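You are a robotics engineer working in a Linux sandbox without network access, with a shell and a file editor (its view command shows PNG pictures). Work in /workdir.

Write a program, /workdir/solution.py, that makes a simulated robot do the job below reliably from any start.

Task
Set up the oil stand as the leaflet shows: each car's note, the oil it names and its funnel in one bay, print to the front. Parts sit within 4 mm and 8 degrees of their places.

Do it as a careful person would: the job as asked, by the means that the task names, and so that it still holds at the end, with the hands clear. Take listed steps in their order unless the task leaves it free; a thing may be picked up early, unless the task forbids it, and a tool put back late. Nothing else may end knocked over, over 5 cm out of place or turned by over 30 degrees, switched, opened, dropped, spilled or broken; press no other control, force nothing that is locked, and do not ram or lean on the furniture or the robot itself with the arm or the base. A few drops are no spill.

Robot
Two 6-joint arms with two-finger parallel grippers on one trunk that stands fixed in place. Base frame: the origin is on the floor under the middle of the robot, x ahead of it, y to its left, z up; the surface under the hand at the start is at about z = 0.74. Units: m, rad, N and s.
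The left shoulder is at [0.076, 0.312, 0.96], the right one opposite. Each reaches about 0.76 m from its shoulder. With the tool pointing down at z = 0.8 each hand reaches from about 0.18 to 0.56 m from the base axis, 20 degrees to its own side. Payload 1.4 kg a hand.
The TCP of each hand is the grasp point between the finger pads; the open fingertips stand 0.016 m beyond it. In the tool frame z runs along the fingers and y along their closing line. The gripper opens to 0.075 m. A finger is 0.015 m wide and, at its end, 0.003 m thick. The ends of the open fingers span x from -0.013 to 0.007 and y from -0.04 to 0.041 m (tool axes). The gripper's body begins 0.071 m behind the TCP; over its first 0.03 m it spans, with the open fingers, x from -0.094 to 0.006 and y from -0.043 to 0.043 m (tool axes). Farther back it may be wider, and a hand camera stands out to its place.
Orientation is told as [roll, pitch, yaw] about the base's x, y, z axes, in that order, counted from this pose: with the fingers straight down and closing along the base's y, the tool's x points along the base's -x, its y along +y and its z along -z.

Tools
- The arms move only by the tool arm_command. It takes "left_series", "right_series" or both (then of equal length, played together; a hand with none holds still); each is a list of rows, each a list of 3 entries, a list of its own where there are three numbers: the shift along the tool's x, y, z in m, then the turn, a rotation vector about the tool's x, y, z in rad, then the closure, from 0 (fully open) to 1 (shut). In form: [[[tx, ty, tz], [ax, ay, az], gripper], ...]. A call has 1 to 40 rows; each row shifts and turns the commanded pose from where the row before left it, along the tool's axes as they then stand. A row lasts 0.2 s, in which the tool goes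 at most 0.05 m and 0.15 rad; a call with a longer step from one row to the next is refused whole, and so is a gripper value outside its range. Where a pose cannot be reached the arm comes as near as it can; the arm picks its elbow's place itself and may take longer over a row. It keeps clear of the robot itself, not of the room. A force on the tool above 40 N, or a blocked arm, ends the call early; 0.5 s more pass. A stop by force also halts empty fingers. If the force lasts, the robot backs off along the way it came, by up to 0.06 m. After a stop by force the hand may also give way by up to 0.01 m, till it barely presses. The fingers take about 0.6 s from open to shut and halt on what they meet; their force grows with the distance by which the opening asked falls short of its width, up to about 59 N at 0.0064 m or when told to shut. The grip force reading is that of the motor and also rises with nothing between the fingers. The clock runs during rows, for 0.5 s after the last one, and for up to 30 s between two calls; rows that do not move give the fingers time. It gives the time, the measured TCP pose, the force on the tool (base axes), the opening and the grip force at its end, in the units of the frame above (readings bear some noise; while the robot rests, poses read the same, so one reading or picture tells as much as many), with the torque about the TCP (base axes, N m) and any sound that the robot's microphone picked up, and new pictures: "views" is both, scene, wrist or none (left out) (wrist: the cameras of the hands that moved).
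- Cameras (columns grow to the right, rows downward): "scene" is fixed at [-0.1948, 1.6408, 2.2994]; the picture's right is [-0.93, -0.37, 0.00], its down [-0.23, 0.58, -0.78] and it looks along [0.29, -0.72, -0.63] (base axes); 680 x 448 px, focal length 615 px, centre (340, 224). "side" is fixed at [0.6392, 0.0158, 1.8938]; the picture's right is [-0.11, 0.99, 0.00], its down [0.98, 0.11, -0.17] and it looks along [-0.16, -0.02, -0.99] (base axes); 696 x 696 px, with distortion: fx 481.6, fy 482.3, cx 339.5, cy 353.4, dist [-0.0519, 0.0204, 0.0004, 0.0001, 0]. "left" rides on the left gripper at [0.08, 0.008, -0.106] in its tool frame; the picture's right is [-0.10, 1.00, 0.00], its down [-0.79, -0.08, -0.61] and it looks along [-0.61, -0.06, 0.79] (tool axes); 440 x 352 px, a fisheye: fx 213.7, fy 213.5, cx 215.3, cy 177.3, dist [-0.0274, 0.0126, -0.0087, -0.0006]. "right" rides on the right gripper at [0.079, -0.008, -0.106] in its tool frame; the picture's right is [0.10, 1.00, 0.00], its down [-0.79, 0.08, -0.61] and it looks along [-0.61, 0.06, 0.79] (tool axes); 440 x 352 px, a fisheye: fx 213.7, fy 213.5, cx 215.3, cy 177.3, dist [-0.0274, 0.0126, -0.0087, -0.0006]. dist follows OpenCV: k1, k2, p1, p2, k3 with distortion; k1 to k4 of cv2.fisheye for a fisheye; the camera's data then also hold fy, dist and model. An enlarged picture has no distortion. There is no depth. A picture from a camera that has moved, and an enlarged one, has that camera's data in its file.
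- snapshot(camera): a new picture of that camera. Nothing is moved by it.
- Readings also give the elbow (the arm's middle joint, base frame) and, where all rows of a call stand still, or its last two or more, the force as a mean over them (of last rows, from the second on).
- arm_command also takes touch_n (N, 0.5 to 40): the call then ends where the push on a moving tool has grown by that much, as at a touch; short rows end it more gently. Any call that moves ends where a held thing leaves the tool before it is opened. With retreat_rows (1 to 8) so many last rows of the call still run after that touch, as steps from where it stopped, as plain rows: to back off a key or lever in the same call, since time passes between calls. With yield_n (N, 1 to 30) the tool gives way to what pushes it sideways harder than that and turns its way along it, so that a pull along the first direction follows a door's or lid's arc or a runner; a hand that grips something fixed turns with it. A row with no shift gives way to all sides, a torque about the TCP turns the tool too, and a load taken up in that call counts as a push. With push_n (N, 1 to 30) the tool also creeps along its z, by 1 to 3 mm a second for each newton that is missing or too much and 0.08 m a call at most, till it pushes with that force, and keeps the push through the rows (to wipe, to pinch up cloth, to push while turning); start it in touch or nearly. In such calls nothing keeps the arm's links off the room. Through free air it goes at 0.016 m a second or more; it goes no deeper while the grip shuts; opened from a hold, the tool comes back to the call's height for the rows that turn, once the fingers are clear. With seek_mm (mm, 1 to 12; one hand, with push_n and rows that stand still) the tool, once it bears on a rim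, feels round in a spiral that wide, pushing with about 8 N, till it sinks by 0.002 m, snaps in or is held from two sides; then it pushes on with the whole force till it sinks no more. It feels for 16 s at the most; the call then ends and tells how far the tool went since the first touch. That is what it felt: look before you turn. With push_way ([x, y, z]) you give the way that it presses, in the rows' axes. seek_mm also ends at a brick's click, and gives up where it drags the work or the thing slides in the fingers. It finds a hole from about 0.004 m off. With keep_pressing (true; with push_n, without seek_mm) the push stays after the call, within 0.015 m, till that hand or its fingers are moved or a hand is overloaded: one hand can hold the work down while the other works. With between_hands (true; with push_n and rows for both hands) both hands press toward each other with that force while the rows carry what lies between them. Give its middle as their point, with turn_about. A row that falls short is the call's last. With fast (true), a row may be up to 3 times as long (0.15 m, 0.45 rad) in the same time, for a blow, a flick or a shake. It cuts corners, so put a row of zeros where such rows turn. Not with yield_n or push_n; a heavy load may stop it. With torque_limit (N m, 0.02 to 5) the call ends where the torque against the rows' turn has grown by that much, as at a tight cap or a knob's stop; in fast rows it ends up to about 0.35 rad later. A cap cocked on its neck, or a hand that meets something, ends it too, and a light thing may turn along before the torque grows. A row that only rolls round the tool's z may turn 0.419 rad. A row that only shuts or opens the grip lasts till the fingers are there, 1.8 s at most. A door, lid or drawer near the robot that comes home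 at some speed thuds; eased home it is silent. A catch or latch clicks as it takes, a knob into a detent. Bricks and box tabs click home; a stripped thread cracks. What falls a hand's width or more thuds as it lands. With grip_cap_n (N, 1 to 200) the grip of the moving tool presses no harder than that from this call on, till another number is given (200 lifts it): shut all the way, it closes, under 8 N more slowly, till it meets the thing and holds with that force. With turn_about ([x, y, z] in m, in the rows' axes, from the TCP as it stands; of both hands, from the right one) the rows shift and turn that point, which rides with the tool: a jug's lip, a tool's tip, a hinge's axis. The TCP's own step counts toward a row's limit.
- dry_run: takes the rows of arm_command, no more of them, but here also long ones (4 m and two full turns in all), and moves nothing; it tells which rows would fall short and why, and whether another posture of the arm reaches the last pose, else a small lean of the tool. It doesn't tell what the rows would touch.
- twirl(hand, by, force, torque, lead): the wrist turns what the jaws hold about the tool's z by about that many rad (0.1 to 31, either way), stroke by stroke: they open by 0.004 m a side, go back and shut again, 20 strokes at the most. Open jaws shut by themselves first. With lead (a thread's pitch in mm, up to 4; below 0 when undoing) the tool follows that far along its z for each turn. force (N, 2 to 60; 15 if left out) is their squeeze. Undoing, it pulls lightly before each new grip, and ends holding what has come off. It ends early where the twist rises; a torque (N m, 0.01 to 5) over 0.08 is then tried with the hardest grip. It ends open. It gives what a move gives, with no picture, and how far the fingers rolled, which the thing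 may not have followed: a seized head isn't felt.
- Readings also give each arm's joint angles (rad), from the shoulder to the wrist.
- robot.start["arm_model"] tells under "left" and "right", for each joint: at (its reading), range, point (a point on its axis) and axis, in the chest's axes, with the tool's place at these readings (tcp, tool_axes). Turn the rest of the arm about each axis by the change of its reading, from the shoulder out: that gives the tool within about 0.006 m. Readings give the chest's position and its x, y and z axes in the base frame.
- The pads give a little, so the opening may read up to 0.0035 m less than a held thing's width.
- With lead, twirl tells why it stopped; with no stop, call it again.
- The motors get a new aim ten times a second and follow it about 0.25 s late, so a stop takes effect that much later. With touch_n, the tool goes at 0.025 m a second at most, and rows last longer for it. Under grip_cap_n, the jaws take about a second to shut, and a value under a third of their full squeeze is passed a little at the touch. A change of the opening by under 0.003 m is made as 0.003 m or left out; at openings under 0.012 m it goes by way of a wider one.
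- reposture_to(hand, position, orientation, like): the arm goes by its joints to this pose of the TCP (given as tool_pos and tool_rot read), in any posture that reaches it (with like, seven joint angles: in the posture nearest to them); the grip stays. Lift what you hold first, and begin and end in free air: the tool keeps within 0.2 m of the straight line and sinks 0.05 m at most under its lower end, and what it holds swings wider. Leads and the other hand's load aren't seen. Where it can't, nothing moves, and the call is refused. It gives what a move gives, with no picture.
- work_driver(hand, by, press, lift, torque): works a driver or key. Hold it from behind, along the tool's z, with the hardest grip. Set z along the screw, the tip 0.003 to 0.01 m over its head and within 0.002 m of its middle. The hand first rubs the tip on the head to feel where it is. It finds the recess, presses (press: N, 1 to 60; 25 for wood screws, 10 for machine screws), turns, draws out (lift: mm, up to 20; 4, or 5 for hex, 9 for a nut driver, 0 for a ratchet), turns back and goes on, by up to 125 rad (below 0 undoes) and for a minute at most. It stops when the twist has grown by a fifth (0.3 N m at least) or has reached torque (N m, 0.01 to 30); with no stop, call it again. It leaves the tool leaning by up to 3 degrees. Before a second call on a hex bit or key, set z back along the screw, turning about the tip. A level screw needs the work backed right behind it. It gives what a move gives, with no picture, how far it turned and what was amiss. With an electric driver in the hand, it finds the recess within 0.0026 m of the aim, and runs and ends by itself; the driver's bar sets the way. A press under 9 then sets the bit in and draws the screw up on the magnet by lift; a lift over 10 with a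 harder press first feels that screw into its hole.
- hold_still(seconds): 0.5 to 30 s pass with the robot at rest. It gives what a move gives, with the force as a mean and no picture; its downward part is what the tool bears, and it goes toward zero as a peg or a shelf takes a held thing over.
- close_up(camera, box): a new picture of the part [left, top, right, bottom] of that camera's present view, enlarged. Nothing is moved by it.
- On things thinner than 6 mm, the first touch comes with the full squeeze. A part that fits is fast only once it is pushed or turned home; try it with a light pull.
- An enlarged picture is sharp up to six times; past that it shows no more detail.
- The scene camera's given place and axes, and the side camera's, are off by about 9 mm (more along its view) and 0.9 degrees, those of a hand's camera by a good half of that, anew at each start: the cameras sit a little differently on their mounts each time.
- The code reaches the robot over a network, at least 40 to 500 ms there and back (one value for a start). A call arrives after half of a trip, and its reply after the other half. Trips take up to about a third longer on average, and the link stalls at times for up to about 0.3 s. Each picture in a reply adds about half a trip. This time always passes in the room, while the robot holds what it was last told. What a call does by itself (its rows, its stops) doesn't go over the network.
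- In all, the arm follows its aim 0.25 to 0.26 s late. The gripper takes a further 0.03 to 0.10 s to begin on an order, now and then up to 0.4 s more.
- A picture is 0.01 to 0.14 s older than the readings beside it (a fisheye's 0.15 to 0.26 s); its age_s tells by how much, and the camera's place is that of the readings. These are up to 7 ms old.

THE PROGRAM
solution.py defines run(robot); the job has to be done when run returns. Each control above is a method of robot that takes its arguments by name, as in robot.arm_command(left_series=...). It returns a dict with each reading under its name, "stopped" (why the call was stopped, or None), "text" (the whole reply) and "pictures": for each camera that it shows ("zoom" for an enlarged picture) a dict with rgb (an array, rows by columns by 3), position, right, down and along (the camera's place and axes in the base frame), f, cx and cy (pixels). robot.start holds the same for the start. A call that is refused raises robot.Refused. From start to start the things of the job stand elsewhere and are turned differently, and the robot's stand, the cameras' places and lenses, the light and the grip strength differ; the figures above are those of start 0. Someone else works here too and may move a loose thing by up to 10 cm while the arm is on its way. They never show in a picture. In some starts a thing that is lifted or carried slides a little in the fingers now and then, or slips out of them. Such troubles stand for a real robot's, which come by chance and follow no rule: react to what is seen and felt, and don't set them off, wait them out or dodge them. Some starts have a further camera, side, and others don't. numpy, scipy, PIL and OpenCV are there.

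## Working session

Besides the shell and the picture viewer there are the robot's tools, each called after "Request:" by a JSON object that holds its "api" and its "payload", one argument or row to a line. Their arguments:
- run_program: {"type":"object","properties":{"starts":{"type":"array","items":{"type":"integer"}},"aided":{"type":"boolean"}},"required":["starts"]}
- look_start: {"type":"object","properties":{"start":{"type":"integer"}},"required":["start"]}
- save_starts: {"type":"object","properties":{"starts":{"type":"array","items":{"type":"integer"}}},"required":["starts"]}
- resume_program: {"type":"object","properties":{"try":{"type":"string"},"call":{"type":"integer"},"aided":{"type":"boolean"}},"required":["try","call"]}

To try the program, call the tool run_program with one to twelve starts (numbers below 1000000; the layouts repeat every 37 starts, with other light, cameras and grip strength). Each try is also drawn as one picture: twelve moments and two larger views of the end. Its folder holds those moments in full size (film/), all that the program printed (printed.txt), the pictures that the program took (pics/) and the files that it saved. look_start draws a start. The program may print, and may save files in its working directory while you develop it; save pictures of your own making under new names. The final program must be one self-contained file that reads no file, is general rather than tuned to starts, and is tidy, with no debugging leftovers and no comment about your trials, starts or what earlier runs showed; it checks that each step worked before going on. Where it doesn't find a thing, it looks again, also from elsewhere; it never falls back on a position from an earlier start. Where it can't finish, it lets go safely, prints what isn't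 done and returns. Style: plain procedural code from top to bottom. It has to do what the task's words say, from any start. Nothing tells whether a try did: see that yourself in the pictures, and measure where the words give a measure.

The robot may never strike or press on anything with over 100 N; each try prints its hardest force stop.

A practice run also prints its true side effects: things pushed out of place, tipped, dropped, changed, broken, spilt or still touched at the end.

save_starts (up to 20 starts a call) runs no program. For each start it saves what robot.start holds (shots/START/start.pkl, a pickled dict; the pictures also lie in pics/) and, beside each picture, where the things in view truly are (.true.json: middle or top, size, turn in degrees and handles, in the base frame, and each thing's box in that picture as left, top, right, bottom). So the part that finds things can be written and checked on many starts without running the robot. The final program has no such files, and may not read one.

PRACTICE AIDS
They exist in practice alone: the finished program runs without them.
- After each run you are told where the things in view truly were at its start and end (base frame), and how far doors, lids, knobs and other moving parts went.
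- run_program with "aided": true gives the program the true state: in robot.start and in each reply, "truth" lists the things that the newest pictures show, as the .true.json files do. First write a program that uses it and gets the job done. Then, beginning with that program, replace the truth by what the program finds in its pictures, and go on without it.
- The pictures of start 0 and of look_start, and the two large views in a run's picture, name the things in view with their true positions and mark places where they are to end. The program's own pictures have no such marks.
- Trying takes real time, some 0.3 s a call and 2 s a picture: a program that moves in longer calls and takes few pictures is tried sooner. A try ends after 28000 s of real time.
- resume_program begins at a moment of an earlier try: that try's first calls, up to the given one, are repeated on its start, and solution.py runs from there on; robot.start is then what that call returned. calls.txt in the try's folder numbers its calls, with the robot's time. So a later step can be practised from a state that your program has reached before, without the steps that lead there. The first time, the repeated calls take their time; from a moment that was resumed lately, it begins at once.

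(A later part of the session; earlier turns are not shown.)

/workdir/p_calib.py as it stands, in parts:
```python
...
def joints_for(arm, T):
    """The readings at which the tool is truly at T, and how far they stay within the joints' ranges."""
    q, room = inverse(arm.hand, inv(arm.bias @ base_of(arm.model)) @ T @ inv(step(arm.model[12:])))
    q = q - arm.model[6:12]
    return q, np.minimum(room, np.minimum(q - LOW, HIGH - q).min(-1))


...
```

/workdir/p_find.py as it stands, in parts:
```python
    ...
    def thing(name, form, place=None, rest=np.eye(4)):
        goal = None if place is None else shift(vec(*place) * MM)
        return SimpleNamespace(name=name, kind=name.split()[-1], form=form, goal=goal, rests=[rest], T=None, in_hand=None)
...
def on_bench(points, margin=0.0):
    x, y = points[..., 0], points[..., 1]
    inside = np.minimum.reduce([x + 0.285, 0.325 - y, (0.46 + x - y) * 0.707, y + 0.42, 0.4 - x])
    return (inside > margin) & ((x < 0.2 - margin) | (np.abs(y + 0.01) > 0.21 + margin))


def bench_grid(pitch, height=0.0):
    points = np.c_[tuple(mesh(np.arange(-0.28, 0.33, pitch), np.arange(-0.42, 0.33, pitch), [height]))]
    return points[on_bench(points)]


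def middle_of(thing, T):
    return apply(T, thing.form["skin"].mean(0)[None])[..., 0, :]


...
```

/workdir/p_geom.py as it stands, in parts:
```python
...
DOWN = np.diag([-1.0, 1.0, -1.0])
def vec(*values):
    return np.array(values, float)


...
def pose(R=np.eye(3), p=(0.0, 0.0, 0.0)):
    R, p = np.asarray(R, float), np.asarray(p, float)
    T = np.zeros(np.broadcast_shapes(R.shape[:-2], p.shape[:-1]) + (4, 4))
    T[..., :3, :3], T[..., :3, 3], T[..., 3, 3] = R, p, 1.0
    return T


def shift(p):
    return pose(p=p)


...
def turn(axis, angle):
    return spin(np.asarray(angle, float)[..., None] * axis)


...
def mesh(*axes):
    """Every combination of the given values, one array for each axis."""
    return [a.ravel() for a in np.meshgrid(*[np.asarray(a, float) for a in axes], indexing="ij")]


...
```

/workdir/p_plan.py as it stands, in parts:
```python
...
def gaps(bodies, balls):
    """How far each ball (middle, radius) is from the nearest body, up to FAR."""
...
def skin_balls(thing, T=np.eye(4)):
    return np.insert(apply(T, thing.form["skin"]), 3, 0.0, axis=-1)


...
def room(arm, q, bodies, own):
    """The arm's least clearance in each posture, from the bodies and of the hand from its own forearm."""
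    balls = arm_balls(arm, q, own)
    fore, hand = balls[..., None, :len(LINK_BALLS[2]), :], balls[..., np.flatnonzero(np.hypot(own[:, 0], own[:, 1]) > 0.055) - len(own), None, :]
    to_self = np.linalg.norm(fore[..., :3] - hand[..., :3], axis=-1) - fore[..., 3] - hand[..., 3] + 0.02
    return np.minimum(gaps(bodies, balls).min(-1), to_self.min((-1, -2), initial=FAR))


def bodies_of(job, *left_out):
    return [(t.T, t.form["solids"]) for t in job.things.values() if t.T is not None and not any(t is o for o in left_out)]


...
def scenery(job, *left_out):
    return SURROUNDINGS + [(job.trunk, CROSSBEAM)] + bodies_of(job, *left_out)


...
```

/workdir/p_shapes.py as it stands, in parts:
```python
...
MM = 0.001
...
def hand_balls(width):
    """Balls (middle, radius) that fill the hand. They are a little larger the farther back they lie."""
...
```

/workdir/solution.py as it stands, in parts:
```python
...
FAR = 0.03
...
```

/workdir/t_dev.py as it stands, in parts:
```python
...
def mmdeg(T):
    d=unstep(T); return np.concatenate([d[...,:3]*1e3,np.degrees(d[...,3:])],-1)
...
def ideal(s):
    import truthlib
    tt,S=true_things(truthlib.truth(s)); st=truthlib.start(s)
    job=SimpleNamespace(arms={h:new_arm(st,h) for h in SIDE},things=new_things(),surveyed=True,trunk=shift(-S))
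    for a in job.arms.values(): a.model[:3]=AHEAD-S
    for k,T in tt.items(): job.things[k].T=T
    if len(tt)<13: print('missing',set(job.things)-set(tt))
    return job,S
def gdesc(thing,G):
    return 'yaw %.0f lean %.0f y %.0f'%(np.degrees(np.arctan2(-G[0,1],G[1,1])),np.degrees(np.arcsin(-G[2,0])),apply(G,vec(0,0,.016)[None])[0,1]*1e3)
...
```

```bash
cd /workdir && cp p_grasp.py old_grasp.py && cat > p_grasp.py <<'E'


# ---------------------------------------------------------------- choosing grasps


def grasps(points, yaws, leans, pad):
    """Tool poses, closing level, that put a point of the pads on one of the given points; and a cost for each."""
    points = vec(*points) * MM
    index, yaw, lean = mesh(range(len(points)), np.radians(yaws), np.radians(leans))
    at = points[index.astype(int)]
    poses = shift(at) @ turn(Z, yaw) @ turn(Y, -lean) @ pose(DOWN) @ shift(-vec(*pad) * MM)
    return poses, 0.4 * lean ** 2 + 400 * at[:, 1] ** 2


def side_grasps(walls, offsets, tip_height, leans):
    """Grasps that close along a thing's x, with the lowest corner of the fingertips at a height."""
    poses, costs = grasps([(x, y, tip_height) for x in walls for y in offsets], (-90, 90), leans, (1.2, 0, 16))
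    return shift(0.0062 * np.abs(poses[:, 2, :1]) * Z) @ poses, costs


def handling(options, width, wide, release, force, entry, tilts=(0,), hinge=(0, 0, 0)):
    """How a kind of thing is held: its width in the fingers, their opening on the way to it and on letting go,
    their force, how deep it sits in its place, and how it may lean toward the robot as it is let go there."""
    leanings = shift(vec(*hinge) * MM) @ turn(Y, -np.radians(tilts)) @ shift(-vec(*hinge) * MM)
    return SimpleNamespace(grasps=options[0], costs=options[1], width=width * MM, wide=wide * MM, release=release * MM,
                           force=force, entry=entry * MM, leanings=leanings)


HANDLING = {
    "tray": handling(side_grasps((-23.8, 23.8), range(-40, 41, 10), 9, range(-30, 46, 5)), 1.5, 16, 5, 40, 18, (0, 3, 6), (-24.5, 0, 0)),
    "rail": handling(side_grasps((0,), range(-60, 61, 10), 2.5, range(-30, 51, 5)), 40, 54, 50, 50, 17, (0, 4, 8, 12), (-7, 0, 0)),
    "funnel": handling(grasps([(0, 0, 140.5)], range(0, 360, 10), range(-60, 76, 5), (-2, 0, 4)), 56, 73, 66, 15, 88),
    "bottle": handling(grasps([(0, 0, 137)], range(0, 360, 10), range(-16, 81, 8), (-0.5, 0, 7)), 30, 52, 42, 45, 18),
    "note": handling(side_grasps((0,), (0, -10, 10), 36, range(-30, 51, 5)), 2, 18, 8, 30, 11, (6.5,)),
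}
STAND_OFF, LIFT, EXTRA_MOVE = 0.045, 0.022, 3.0


def clear_height(thing, T):
    """How far up from T a thing is free of what it sits in."""
    seated = thing.kind == "note" or np.all(np.abs(middle_of(thing, T)[:2]) < (0.085, 0.135))
    return LIFT + HANDLING[thing.kind].entry * seated


def reach_costs(arm, thing, T, height):
    """Postures at each grasp, backed off from it and lifted, and their cost by the joints' ranges."""
    tools = T[..., None, :, :] @ HANDLING[thing.kind].grasps
    q, slack = joints_for(arm, np.array([tools, tools @ shift(-STAND_OFF * Z), shift(height * Z) @ tools]))
    slack = slack.min(0)
    return q, np.where(slack > 0.035, 2.5 * np.exp(-np.maximum(slack, 0) / 0.12), np.inf)


def grasp_costs(job, thing, T, opening):
    """The cost of every grasp of a thing at T, for one hand after the other. It is infinite where there is no room."""
    kind, height, result = HANDLING[thing.kind], clear_height(thing, T), []
    bodies = scenery(job, thing)
    loose, tight = hand_balls(opening), hand_balls(kind.width)
    tips = loose[:, 2] > -0.025
    lifted = gaps(bodies, skin_balls(thing, shift(height * Z) @ T)).min() > 0.002
    for arm in job.arms.values():
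        q, costs = reach_costs(arm, thing, T, height)
        ok, least = np.flatnonzero(np.isfinite(costs) & lifted), np.full(len(costs), FAR * lifted)
        for way, own, give, others in ((1, loose[~tips], 0, [(T, thing.form["solids"])]), (2, tight[~tips], 0, []), (1, loose[tips], 0.002, [])):
            for t in (0, 1, 0.5):
                gap = room(arm, q[0, ok] * (1 - t) + q[way, ok] * t, bodies + others, own)
                least[ok] = np.minimum(least[ok], 4 * (gap + give) if give else gap)
                ok = ok[least[ok] > 0]
        result.append(costs + np.where(least > 0, 2.5 * np.exp(-np.maximum(least, 0) / 0.005), np.inf))
    return np.concatenate(result)


def setting_costs(job, thing, place):
    """For every grasp, the cost of setting a thing into a place of the stand, and the pose in which it is let go."""
    kind = HANDLING[thing.kind]
    poses = place @ kind.leanings
    costs = np.array([grasp_costs(job, thing, T, kind.release) + 0.25 * k ** 2 for k, T in enumerate(poses)])
    return costs.min(0), poses[costs.argmin(0)]


def free_stops(job, thing):
    """Poses in which a thing can be set down for a while."""
    if thing.kind == "funnel":
        return thing.goal @ turn(Z, np.radians(np.arange(10, 360, 10)))
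    if thing.kind == "note":
        poses = np.array([t.goal @ HANDLING["note"].leanings[0] for t in job.things.values() if t.kind == "note"])
        return poses[gaps(bodies_of(job, thing), skin_balls(thing, poses)).min(1) > 0.002]
    spots = bench_grid(0.045)
    spots = spots[(spots[:, 0] < 0.12) & (spots[:, 1] > -0.3)]
    poses = (shift(spots)[:, None] @ turn(Z, np.arange(0, 2 * np.pi, np.pi / 6))).reshape(-1, 4, 4)
    skin = skin_balls(thing, poses)[:, ::3]
    return poses[on_bench(skin, 0.015).all(1) & (gaps(scenery(job, thing)[1:], skin).min(1) > 0.02)]


def plan_move(job, thing, later=None):
    """The next move of a thing on its way to its place: arm, grasp and where to let it go, or None.

    If no grasp serves for the whole way, it goes by way of one or two stops. With `later`, the job as it
    will stand at the thing's turn, it is only brought to a stop from which it can go on then."""
    kind, arms = HANDLING[thing.kind], list(job.arms.values())
    here = grasp_costs(job, thing, thing.T, kind.wide)
    there, settings = setting_costs(later or job, thing, thing.goal)
    own = np.tile(kind.costs, len(arms))

    def move(k, target, cost):
        return SimpleNamespace(arm=arms[k // len(kind.grasps)], grasp=kind.grasps[k % len(kind.grasps)], target=target, cost=cost,
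                               parts=(here[k], own[k], there[k]))

    direct = here + own + there + (np.inf if later else 0)
    stops = free_stops(job, thing) if direct.min() > EXTRA_MOVE + 1 else []
    if len(stops) and np.isfinite(here.min() + there.min()):
        via = np.hstack([reach_costs(arm, thing, stops, LIFT)[1] for arm in arms])
        via += 1.5 * np.linalg.norm(stops[:, :2, 3] - (-0.17, 0), axis=1)[:, None]
        checked = set()
        for _ in range(60):
            last = EXTRA_MOVE + (via + own + there).min(1)
            onward = via + last[:, None]
            earlier = EXTRA_MOVE + (via + own + onward.min(0)).min(1)
            total = here + own + via + np.minimum(last, earlier)[:, None]
            first, k = np.unravel_index(total.argmin(), total.shape)
            if total.min() >= direct.min():
                break
            second = first if last[first] <= earlier[first] else onward[:, (via[first] + own + onward.min(0)).argmin()].argmin()
            if checked >= {first, second}:
                return move(k, stops[first], total.min())
            for stop in {first, second} - checked:
                for scene in filter(None, (job, later)):
                    via[stop] = np.maximum(via[stop], grasp_costs(scene, thing, stops[stop], kind.wide))
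                checked.add(stop)
    k = direct.argmin()
    return move(k, settings[k], direct[k]) if np.isfinite(direct[k]) else None
E
cat > t2.py <<'E'
names=sys.argv[1].split(',')
for s in map(int,sys.argv[2:]) if len(sys.argv)>2 else range(37):
    job,S=ideal(s)
    for t in job.things.values():
        if t.goal is None: continue
        if t.kind in ('tray','rail') and t.T[0,0]<0: t.T=t.T@turn(Z,np.pi)
        if t.kind in names:
            K=HANDLING[t.kind]; t0=time.time()
            here=grasp_costs(job,t,t.T,K.wide); there,P=setting_costs(job,t,t.goal); tot=here+there+np.tile(K.costs,2); k=tot.argmin(); n=len(K.costs)
            print('%2d %.3f %5.2f %-13s here %.1f/%.1f there %.1f/%.1f direct %.1f (%.1f %.1f)'%(s,S[0],S[1],t.name,here[:n].min(),here[n:].min(),there[:n].min(),there[n:].min(),tot.min(),here[k],there[k]),'LR'[k//n],gdesc(t,K.grasps[k%n]),'x %.0f'%(K.grasps[k%n][0,3]*1e3),'tilt %.0f'%mmdeg(P[k])[4],'%.1fs'%(time.time()-t0))
        t.T=t.goal
E
(./mk t2.py tray > v/o1.txt &  ./mk t2.py rail > v/o2.txt; wait); cat v/o1.txt v/o2.txt
```

```text
 0 0.535  0.00 drip tray     here 0.0/0.0 there 1.3/1.3 direct 2.0 (0.0 1.5) R yaw 90 lean 30 y -29 x -24 tilt -3 0.8s
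 1 0.435  0.05 drip tray     here 0.0/0.0 there 0.3/0.8 direct 0.4 (0.0 0.3) L yaw -90 lean 5 y -11 x -24 tilt 0 1.0s
 2 0.486  0.00 drip tray     here 0.0/0.0 there 0.9/0.9 direct 1.6 (0.0 0.9) L yaw -90 lean 15 y 39 x -24 tilt -3 0.8s
 3 0.435  0.10 drip tray     here 0.0/0.0 there 0.2/0.9 direct 0.3 (0.0 0.2) L yaw -90 lean -0 y -1 x -24 tilt 0 1.2s
 4 0.486  0.00 drip tray     here 0.0/0.0 there 0.9/0.9 direct 1.6 (0.0 0.9) L yaw -90 lean 15 y 39 x -24 tilt -3 0.9s
 5 0.486  0.05 drip tray     here 0.0/0.0 there 0.5/1.0 direct 0.9 (0.1 0.8) L yaw -90 lean 5 y -1 x -24 tilt -3 0.8s
 6 0.535  0.05 drip tray     here 0.0/0.0 there 1.0/2.1 direct 1.7 (0.0 1.2) L yaw -90 lean 25 y 29 x -24 tilt -3 0.8s
 7 0.435  0.00 drip tray     here 0.0/0.0 there 0.4/0.4 direct 0.6 (0.0 0.4) L yaw -90 lean 10 y -21 x -24 tilt 0 0.9s
 8 0.435  0.00 drip tray     here 0.0/0.0 there 0.4/0.4 direct 0.6 (0.0 0.4) L yaw -90 lean 10 y -21 x -24 tilt 0 1.0s
 9 0.535  0.05 drip tray     here 0.0/0.0 there 1.0/2.1 direct 2.7 (0.0 2.3) R yaw 90 lean 35 y -19 x -24 tilt -6 0.6s
10 0.535 -0.05 drip tray     here 0.0/0.0 there 2.1/1.0 direct 1.7 (0.0 1.2) R yaw 90 lean 25 y -29 x -24 tilt -3 0.8s
11 0.535  0.05 drip tray     here 0.0/0.0 there 1.0/2.1 direct 2.3 (0.1 1.8) L yaw -90 lean 15 y 29 x -24 tilt -6 0.6s
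12 0.535  0.00 drip tray     here 0.0/0.0 there 1.3/1.3 direct 2.0 (0.0 1.5) L yaw -90 lean 30 y 29 x -24 tilt -3 0.5s
13 0.435  0.05 drip tray     here 0.0/0.0 there 0.2/0.8 direct 0.3 (0.0 0.2) L yaw -90 lean 5 y -11 x -24 tilt 0 1.0s
14 0.486  0.00 drip tray     here 0.0/0.0 there 0.9/0.9 direct 1.6 (0.0 0.9) L yaw -90 lean 15 y 39 x -24 tilt -3 0.9s
15 0.486  0.05 drip tray     here 0.0/0.0 there 0.5/1.0 direct 0.8 (0.0 0.7) L yaw -90 lean 10 y -11 x -24 tilt -3 0.8s
16 0.435  0.10 drip tray     here 0.0/0.0 there 0.2/0.9 direct 0.3 (0.0 0.2) L yaw -90 lean -0 y -1 x -24 tilt 0 1.2s
17 0.435  0.05 drip tray     here 0.0/0.0 there 0.2/0.8 direct 0.3 (0.0 0.2) L yaw -90 lean 5 y -11 x -24 tilt 0 1.1s
18 0.535  0.05 drip tray     here 0.0/0.0 there 1.0/2.1 direct 1.7 (0.0 1.2) L yaw -90 lean 25 y 29 x -24 tilt -3 0.7s
19 0.535  0.05 drip tray     here 0.0/0.0 there 1.0/2.1 direct 2.7 (0.0 2.3) R yaw 90 lean 35 y -19 x -24 tilt -6 0.8s
20 0.486  0.00 drip tray     here 0.0/0.0 there 0.9/0.9 direct 1.6 (0.0 0.9) L yaw -90 lean 15 y 39 x -24 tilt -3 0.9s
21 0.435  0.05 drip tray     here 0.0/0.0 there 0.2/0.8 direct 0.3 (0.0 0.2) L yaw -90 lean 5 y -11 x -24 tilt 0 1.1s
22 0.435  0.05 drip tray     here 0.0/0.0 there 0.2/0.8 direct 0.3 (0.0 0.2) L yaw -90 lean 5 y -11 x -24 tilt 0 1.2s
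23 0.535  0.10 drip tray     here 0.0/0.0 there 0.7/5.0 direct 1.6 (0.0 1.2) L yaw -90 lean 20 y -31 x -24 tilt -3 0.7s
24 0.435  0.05 drip tray     here 0.0/0.0 there 0.2/0.8 direct 0.3 (0.0 0.2) L yaw -90 lean 5 y -11 x -24 tilt 0 1.1s
25 0.435  0.05 drip tray     here 0.0/0.0 there 0.3/0.8 direct 0.4 (0.0 0.3) L yaw -90 lean 5 y -11 x -24 tilt 0 1.2s
26 0.486  0.00 drip tray     here 0.0/0.0 there 0.9/0.9 direct 1.6 (0.0 0.9) R yaw 90 lean 15 y -39 x -24 tilt -3 1.0s
27 0.435  0.10 drip tray     here 0.0/0.0 there 0.2/0.9 direct 0.3 (0.0 0.2) L yaw -90 lean -0 y -1 x -24 tilt 0 1.2s
28 0.435  0.05 drip tray     here 0.0/0.0 there 0.2/0.8 direct 0.3 (0.0 0.2) L yaw -90 lean 5 y -11 x -24 tilt 0 1.4s
29 0.435  0.05 drip tray     here 0.0/0.0 there 0.2/0.8 direct 0.3 (0.0 0.2) L yaw -90 lean 5 y -11 x -24 tilt 0 1.0s
30 0.486  0.10 drip tray     here 0.0/0.0 there 0.3/1.2 direct 0.4 (0.0 0.4) L yaw -90 lean 5 y -11 x -24 tilt 0 1.1s
31 0.435  0.05 drip tray     here 0.0/0.0 there 0.3/0.8 direct 0.4 (0.0 0.3) L yaw -90 lean 5 y -11 x -24 tilt 0 1.1s
32 0.535  0.05 drip tray     here 0.0/0.0 there 1.0/2.1 direct 2.3 (0.1 1.8) L yaw -90 lean 15 y 29 x -24 tilt -6 0.8s
33 0.435  0.05 drip tray     here 0.0/0.0 there 0.2/0.8 direct 0.3 (0.0 0.2) L yaw -90 lean 5 y -11 x -24 tilt 0 1.2s
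34 0.435  0.05 drip tray     here 0.0/0.0 there 0.2/0.8 direct 0.3 (0.0 0.2) L yaw -90 lean 5 y -11 x -24 tilt 0 1.0s
35 0.486  0.00 drip tray     here 0.0/0.0 there 0.9/0.9 direct 1.6 (0.0 0.9) R yaw 90 lean 15 y -39 x -24 tilt -3 0.7s
36 0.435  0.00 drip tray     here 0.0/0.0 there 0.4/0.4 direct 0.6 (0.0 0.4) L yaw -90 lean 10 y -21 x -24 tilt 0 0.9s
 0 0.535  0.00 funnel rail   here 0.0/0.1 there 1.2/0.6 direct 2.2 (0.3 1.5) L yaw -90 lean 45 y 19 x -0 tilt -8 0.7s
 1 0.435  0.05 funnel rail   here inf/inf there 0.0/0.0 direct inf (inf inf) L yaw -90 lean -30 y -61 x 0 tilt 0 1.2s
 2 0.486  0.00 funnel rail   here 0.0/0.1 there 0.1/0.1 direct 0.5 (0.1 0.1) L yaw -90 lean 40 y 19 x -0 tilt 0 1.0s
 3 0.435  0.10 funnel rail   here 1.0/inf there 0.1/0.0 direct 4.5 (2.4 0.7) L yaw 90 lean -10 y 61 x 0 tilt -4 1.1s
 4 0.486  0.00 funnel rail   here 0.1/0.2 there 0.1/0.1 direct 0.7 (0.2 0.3) R yaw 90 lean 40 y -9 x -0 tilt 0 1.1s
 5 0.486  0.05 funnel rail   here 0.0/0.1 there 0.1/0.1 direct 0.5 (0.1 0.2) L yaw -90 lean 35 y -1 x -0 tilt 0 1.0s
 6 0.535  0.05 funnel rail   here 0.0/0.0 there 0.5/1.1 direct 1.6 (0.1 1.2) L yaw -90 lean 40 y 19 x -0 tilt -8 0.5s
 7 0.435  0.00 funnel rail   here inf/inf there 0.0/0.0 direct inf (inf inf) L yaw -90 lean -30 y -61 x 0 tilt 0 0.8s
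 8 0.435  0.00 funnel rail   here 2.1/1.4 there 0.0/0.0 direct 3.7 (1.4 0.7) R yaw -90 lean -25 y -61 x 0 tilt 0 1.1s
 9 0.535  0.05 funnel rail   here 0.1/0.0 there 1.0/1.1 direct 2.0 (0.5 1.3) L yaw -90 lean 40 y 9 x -0 tilt -8 0.7s
10 0.535 -0.05 funnel rail   here 0.0/0.1 there 1.5/0.5 direct 1.6 (0.1 1.2) R yaw 90 lean 40 y -19 x -0 tilt -8 0.8s
11 0.535  0.05 funnel rail   here 0.0/0.0 there 0.6/1.1 direct 2.1 (0.1 1.5) L yaw -90 lean 35 y 29 x -0 tilt -8 0.5s
12 0.535  0.00 funnel rail   here 0.0/0.0 there 0.9/0.6 direct 2.1 (0.3 1.4) R yaw 90 lean 45 y -19 x -0 tilt -8 0.6s
13 0.435  0.05 funnel rail   here 0.8/0.6 there 0.0/0.0 direct 1.1 (0.9 0.1) L yaw -90 lean 30 y -1 x -0 tilt 0 1.4s
14 0.486  0.00 funnel rail   here 0.0/0.0 there 0.1/0.1 direct 0.5 (0.1 0.1) L yaw -90 lean 40 y 19 x -0 tilt 0 1.1s
15 0.486  0.05 funnel rail   here 0.1/0.1 there 0.1/0.2 direct 0.6 (0.1 0.2) L yaw -90 lean 35 y 9 x -0 tilt 0 1.1s
16 0.435  0.10 funnel rail   here inf/inf there 0.1/0.0 direct inf (inf inf) L yaw -90 lean -30 y -61 x 0 tilt 0 1.2s
17 0.435  0.05 funnel rail   here 0.1/0.1 there 0.0/0.0 direct 0.3 (0.1 0.1) L yaw -90 lean 25 y -1 x -0 tilt 0 1.3s
18 0.535  0.05 funnel rail   here 0.1/0.0 there 0.8/1.1 direct 1.6 (0.1 1.2) L yaw -90 lean 40 y 19 x -0 tilt -8 0.8s
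19 0.535  0.05 funnel rail   here 0.0/0.0 there 0.5/1.2 direct 1.6 (0.1 1.2) L yaw -90 lean 40 y 19 x -0 tilt -8 0.8s
20 0.486  0.00 funnel rail   here 0.0/0.0 there 0.1/0.1 direct 0.5 (0.1 0.1) R yaw 90 lean 40 y -19 x -0 tilt 0 1.2s
21 0.435  0.05 funnel rail   here 0.1/0.1 there 0.0/0.0 direct 0.5 (0.2 0.1) R yaw 90 lean 35 y -9 x -0 tilt 0 1.4s
22 0.435  0.05 funnel rail   here 1.2/1.0 there 0.0/0.0 direct 1.6 (1.4 0.1) L yaw -90 lean 30 y 9 x -0 tilt 0 1.2s
23 0.535  0.10 funnel rail   here 0.0/0.0 there 0.6/2.4 direct 1.4 (0.1 1.2) L yaw -90 lean 35 y 9 x -0 tilt -8 0.8s
24 0.435  0.05 funnel rail   here inf/inf there 0.1/0.0 direct inf (inf inf) L yaw -90 lean -30 y -61 x 0 tilt 0 1.2s
25 0.435  0.05 funnel rail   here 0.2/0.3 there 0.1/0.0 direct 1.2 (0.5 0.0) R yaw 90 lean 45 y -29 x -0 tilt 0 1.4s
26 0.486  0.00 funnel rail   here 0.0/0.1 there 0.1/0.1 direct 0.5 (0.1 0.1) L yaw -90 lean 40 y 19 x -0 tilt 0 1.2s
27 0.435  0.10 funnel rail   here inf/inf there 0.1/0.0 direct inf (inf inf) L yaw -90 lean -30 y -61 x 0 tilt 0 1.3s
28 0.435  0.05 funnel rail   here 0.1/0.3 there 0.1/0.0 direct 1.5 (0.5 0.0) R yaw 90 lean 45 y -39 x -0 tilt 0 0.8s
29 0.435  0.05 funnel rail   here inf/1.6 there 0.0/0.0 direct inf (inf inf) L yaw -90 lean -30 y -61 x 0 tilt 0 0.9s
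30 0.486  0.10 funnel rail   here 0.1/0.0 there 0.2/0.1 direct 0.6 (0.1 0.4) L yaw -90 lean 25 y -11 x -0 tilt -4 1.2s
31 0.435  0.05 funnel rail   here 0.4/0.3 there 0.0/0.0 direct 0.6 (0.4 0.1) L yaw -90 lean 30 y -1 x -0 tilt 0 1.4s
32 0.535  0.05 funnel rail   here 0.0/0.0 there 0.5/1.1 direct 1.6 (0.1 1.3) L yaw -90 lean 40 y 9 x -0 tilt -8 0.8s
33 0.435  0.05 funnel rail   here 2.3/inf there 0.0/0.0 direct 6.0 (3.0 1.5) L yaw 90 lean -20 y 61 x 0 tilt -4 0.8s
34 0.435  0.05 funnel rail   here 0.8/0.8 there 0.0/0.0 direct 2.0 (1.3 0.5) L yaw -90 lean 15 y -21 x -0 tilt -4 1.1s
35 0.486  0.00 funnel rail   here 0.0/0.1 there 0.1/0.1 direct 0.5 (0.1 0.1) L yaw -90 lean 40 y 19 x -0 tilt 0 1.0s
36 0.435  0.00 funnel rail   here inf/inf there 0.0/0.0 direct inf (inf inf) L yaw -90 lean -30 y -61 x 0 tilt 0 1.3s
```

```bash
cd /workdir && (./mk t2.py funnel 0 1 2 3 5 6 7 10 23 30 > v/o1.txt &  ./mk t2.py note  0 1 2 3 5 6 7 10 23 30 > v/o2.txt; wait); cat v/o1.txt v/o2.txt
```

```text
 0 0.535  0.00 orange funnel here inf/0.2 there 0.1/0.1 direct inf (inf inf) L yaw -0 lean -60 y 0 x 2 tilt 0 0.2s
 0 0.535  0.00 blue funnel   here inf/0.3 there 0.2/0.1 direct inf (inf inf) L yaw -0 lean -60 y 0 x 2 tilt 0 0.2s
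 0 0.535  0.00 green funnel  here inf/1.7 there 0.2/0.1 direct inf (inf inf) L yaw -0 lean -60 y 0 x 2 tilt 0 0.2s
 1 0.435  0.05 orange funnel here inf/0.1 there 0.0/0.1 direct 5.1 (2.2 2.3) R yaw 70 lean 70 y 10 x -2 tilt 0 0.3s
 1 0.435  0.05 blue funnel   here inf/0.2 there 0.1/0.1 direct 1.0 (0.5 0.1) R yaw 90 lean 55 y 9 x -0 tilt 0 0.3s
 1 0.435  0.05 green funnel  here inf/0.5 there 0.1/0.1 direct inf (inf inf) L yaw -0 lean -60 y 0 x 2 tilt 0 0.3s
 2 0.486  0.00 orange funnel here inf/0.2 there 0.0/0.1 direct inf (inf inf) L yaw -0 lean -60 y 0 x 2 tilt 0 0.3s
 2 0.486  0.00 blue funnel   here inf/0.2 there 0.1/0.1 direct inf (inf inf) L yaw -0 lean -60 y 0 x 2 tilt 0 0.3s
 2 0.486  0.00 green funnel  here inf/0.7 there 0.2/0.1 direct inf (inf inf) L yaw -0 lean -60 y 0 x 2 tilt 0 0.3s
 3 0.435  0.10 orange funnel here inf/0.1 there 0.0/0.1 direct 5.0 (2.1 2.3) R yaw 70 lean 70 y 10 x -2 tilt 0 0.3s
 3 0.435  0.10 blue funnel   here inf/0.1 there 0.1/0.1 direct 1.3 (0.8 0.1) R yaw 80 lean 55 y 9 x -1 tilt 0 0.4s
 3 0.435  0.10 green funnel  here inf/0.5 there 0.1/0.1 direct inf (inf inf) L yaw -0 lean -60 y 0 x 2 tilt 0 0.3s
 5 0.486  0.05 orange funnel here inf/0.1 there 0.0/0.1 direct inf (inf inf) L yaw -0 lean -60 y 0 x 2 tilt 0 0.3s
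 5 0.486  0.05 blue funnel   here inf/0.1 there 0.1/0.1 direct inf (inf inf) L yaw -0 lean -60 y 0 x 2 tilt 0 0.3s
 5 0.486  0.05 green funnel  here inf/0.6 there 0.2/0.1 direct inf (inf inf) L yaw -0 lean -60 y 0 x 2 tilt 0 0.3s
 6 0.535  0.05 orange funnel here inf/0.1 there 0.1/0.2 direct inf (inf inf) L yaw -0 lean -60 y 0 x 2 tilt 0 0.2s
 6 0.535  0.05 blue funnel   here inf/0.2 there 0.2/0.2 direct inf (inf inf) L yaw -0 lean -60 y 0 x 2 tilt 0 0.2s
 6 0.535  0.05 green funnel  here inf/1.2 there 0.2/0.1 direct inf (inf inf) L yaw -0 lean -60 y 0 x 2 tilt 0 0.2s
 7 0.435  0.00 orange funnel here inf/0.2 there 0.0/0.1 direct 3.7 (0.8 2.5) R yaw -80 lean -55 y 11 x 0 tilt 0 0.2s
 7 0.435  0.00 blue funnel   here inf/0.1 there 0.1/0.1 direct 1.1 (0.6 0.1) R yaw 90 lean 55 y 9 x -0 tilt 0 0.3s
 7 0.435  0.00 green funnel  here inf/0.6 there 0.2/0.1 direct inf (inf inf) L yaw -0 lean -60 y 0 x 2 tilt 0 0.3s
10 0.535 -0.05 orange funnel here inf/0.3 there 0.1/0.1 direct inf (inf inf) L yaw -0 lean -60 y 0 x 2 tilt 0 0.2s
10 0.535 -0.05 blue funnel   here inf/0.5 there 0.2/0.1 direct inf (inf inf) L yaw -0 lean -60 y 0 x 2 tilt 0 0.2s
10 0.535 -0.05 green funnel  here inf/2.1 there 0.5/0.1 direct 3.5 (2.1 1.0) R yaw -100 lean -60 y 11 x -0 tilt 0 0.1s
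23 0.535  0.10 orange funnel here inf/0.1 there 0.0/0.6 direct inf (inf inf) L yaw -0 lean -60 y 0 x 2 tilt 0 0.1s
23 0.535  0.10 blue funnel   here inf/0.2 there 0.1/0.2 direct inf (inf inf) L yaw -0 lean -60 y 0 x 2 tilt 0 0.1s
23 0.535  0.10 green funnel  here inf/1.0 there 0.2/0.1 direct inf (inf inf) L yaw -0 lean -60 y 0 x 2 tilt 0 0.1s
30 0.486  0.10 orange funnel here inf/0.1 there 0.0/0.2 direct inf (inf inf) L yaw -0 lean -60 y 0 x 2 tilt 0 0.2s
30 0.486  0.10 blue funnel   here inf/0.1 there 0.1/0.1 direct inf (inf inf) L yaw -0 lean -60 y 0 x 2 tilt 0 0.3s
30 0.486  0.10 green funnel  here inf/0.6 there 0.1/0.1 direct inf (inf inf) L yaw -0 lean -60 y 0 x 2 tilt 0 0.3s
 0 0.535  0.00 orange note   here 0.0/inf there 0.5/1.5 direct 0.7 (0.1 0.6) L yaw 90 lean -20 y 11 x 0 tilt -7 0.2s
 0 0.535  0.00 blue note     here 0.0/inf there 1.5/1.5 direct 1.7 (0.1 1.5) L yaw -90 lean 30 y 9 x -0 tilt -7 0.2s
 0 0.535  0.00 green note    here 0.2/inf there 1.5/0.1 direct 2.7 (1.1 1.5) L yaw -90 lean 35 y -1 x -0 tilt -7 0.2s
 1 0.435  0.05 orange note   here 0.0/inf there 0.4/1.5 direct 0.5 (0.1 0.4) L yaw 90 lean -20 y 11 x 0 tilt -7 0.2s
 1 0.435  0.05 blue note     here 0.0/1.8 there 1.5/1.5 direct 1.9 (0.2 1.5) L yaw -90 lean 30 y 9 x -0 tilt -7 0.2s
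 1 0.435  0.05 green note    here 0.0/inf there 0.9/0.1 direct 2.6 (0.2 2.3) L yaw -90 lean 25 y 9 x -0 tilt -7 0.2s
 2 0.486  0.00 orange note   here 0.0/inf there 0.5/1.5 direct 0.9 (0.1 0.7) L yaw 90 lean -20 y 11 x 0 tilt -7 0.1s
 2 0.486  0.00 blue note     here 0.0/1.7 there 1.5/1.5 direct 1.7 (0.1 1.5) L yaw -90 lean 30 y 9 x -0 tilt -7 0.2s
 2 0.486  0.00 green note    here 0.0/inf there 1.5/0.1 direct 2.6 (0.2 2.3) L yaw -90 lean 25 y 9 x -0 tilt -7 0.2s
 3 0.435  0.10 orange note   here 0.0/inf there 0.2/1.5 direct 0.4 (0.1 0.2) L yaw 90 lean -20 y 11 x 0 tilt -7 0.2s
 3 0.435  0.10 blue note     here 0.0/inf there 1.6/1.5 direct 2.6 (0.9 1.6) L yaw -90 lean 30 y 9 x -0 tilt -7 0.2s
 3 0.435  0.10 green note    here 0.0/inf there 0.5/0.1 direct 2.8 (0.4 2.3) L yaw -90 lean 25 y 9 x -0 tilt -7 0.2s
 5 0.486  0.05 orange note   here 0.0/inf there 0.3/1.5 direct 0.5 (0.1 0.3) L yaw 90 lean -20 y 11 x 0 tilt -7 0.2s
 5 0.486  0.05 blue note     here 0.0/inf there 1.5/1.5 direct 1.9 (0.2 1.5) L yaw -90 lean 30 y 9 x -0 tilt -7 0.2s
 5 0.486  0.05 green note    here 0.1/inf there 1.5/0.1 direct 2.6 (0.2 2.3) L yaw -90 lean 25 y 9 x -0 tilt -7 0.2s
 6 0.535  0.05 orange note   here 0.1/inf there 0.3/1.5 direct 0.5 (0.1 0.3) L yaw 90 lean -20 y 11 x 0 tilt -7 0.1s
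 6 0.535  0.05 blue note     here 0.0/inf there 1.5/1.5 direct 1.8 (0.1 1.5) L yaw -90 lean 30 y 9 x -0 tilt -7 0.1s
 6 0.535  0.05 green note    here 0.2/inf there 1.5/0.1 direct 2.9 (0.5 2.3) L yaw -90 lean 25 y 9 x -0 tilt -7 0.1s
 7 0.435  0.00 orange note   here 0.0/inf there 0.5/1.5 direct 1.2 (0.1 1.0) L yaw 90 lean -20 y 11 x 0 tilt -7 0.1s
 7 0.435  0.00 blue note     here 0.0/0.8 there 1.5/1.5 direct 1.7 (0.1 1.5) L yaw -90 lean 30 y 9 x -0 tilt -7 0.1s
 7 0.435  0.00 green note    here 0.0/inf there 1.5/0.1 direct 2.6 (0.2 2.3) L yaw -90 lean 25 y 9 x -0 tilt -7 0.1s
10 0.535 -0.05 orange note   here 0.0/inf there 0.5/1.5 direct 1.5 (0.1 1.3) L yaw 90 lean -20 y 11 x 0 tilt -7 0.1s
10 0.535 -0.05 blue note     here 0.0/1.7 there 1.5/1.5 direct 1.7 (0.0 1.5) L yaw -90 lean 35 y -1 x -0 tilt -7 0.1s
10 0.535 -0.05 green note    here 0.1/inf there 1.5/0.1 direct 2.6 (1.0 1.5) L yaw -90 lean 35 y -1 x -0 tilt -7 0.1s
23 0.535  0.10 orange note   here 0.1/inf there 0.2/2.5 direct 0.5 (0.2 0.2) L yaw 90 lean -20 y 11 x 0 tilt -7 0.1s
23 0.535  0.10 blue note     here 0.0/inf there 1.5/1.5 direct 2.1 (0.4 1.5) L yaw -90 lean 30 y 9 x -0 tilt -7 0.1s
23 0.535  0.10 green note    here 0.3/inf there 1.5/0.1 direct 3.3 (0.9 2.3) L yaw -90 lean 25 y 9 x -0 tilt -7 0.1s
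30 0.486  0.10 orange note   here 0.0/inf there 0.2/1.5 direct 0.4 (0.1 0.2) L yaw 90 lean -20 y 11 x 0 tilt -7 0.1s
30 0.486  0.10 blue note     here 0.0/inf there 1.6/1.5 direct 2.3 (0.6 1.6) L yaw -90 lean 30 y 9 x -0 tilt -7 0.1s
30 0.486  0.10 green note    here 0.1/inf there 0.8/0.1 direct 2.8 (0.4 2.3) L yaw -90 lean 25 y 9 x -0 tilt -7 0.1s
```

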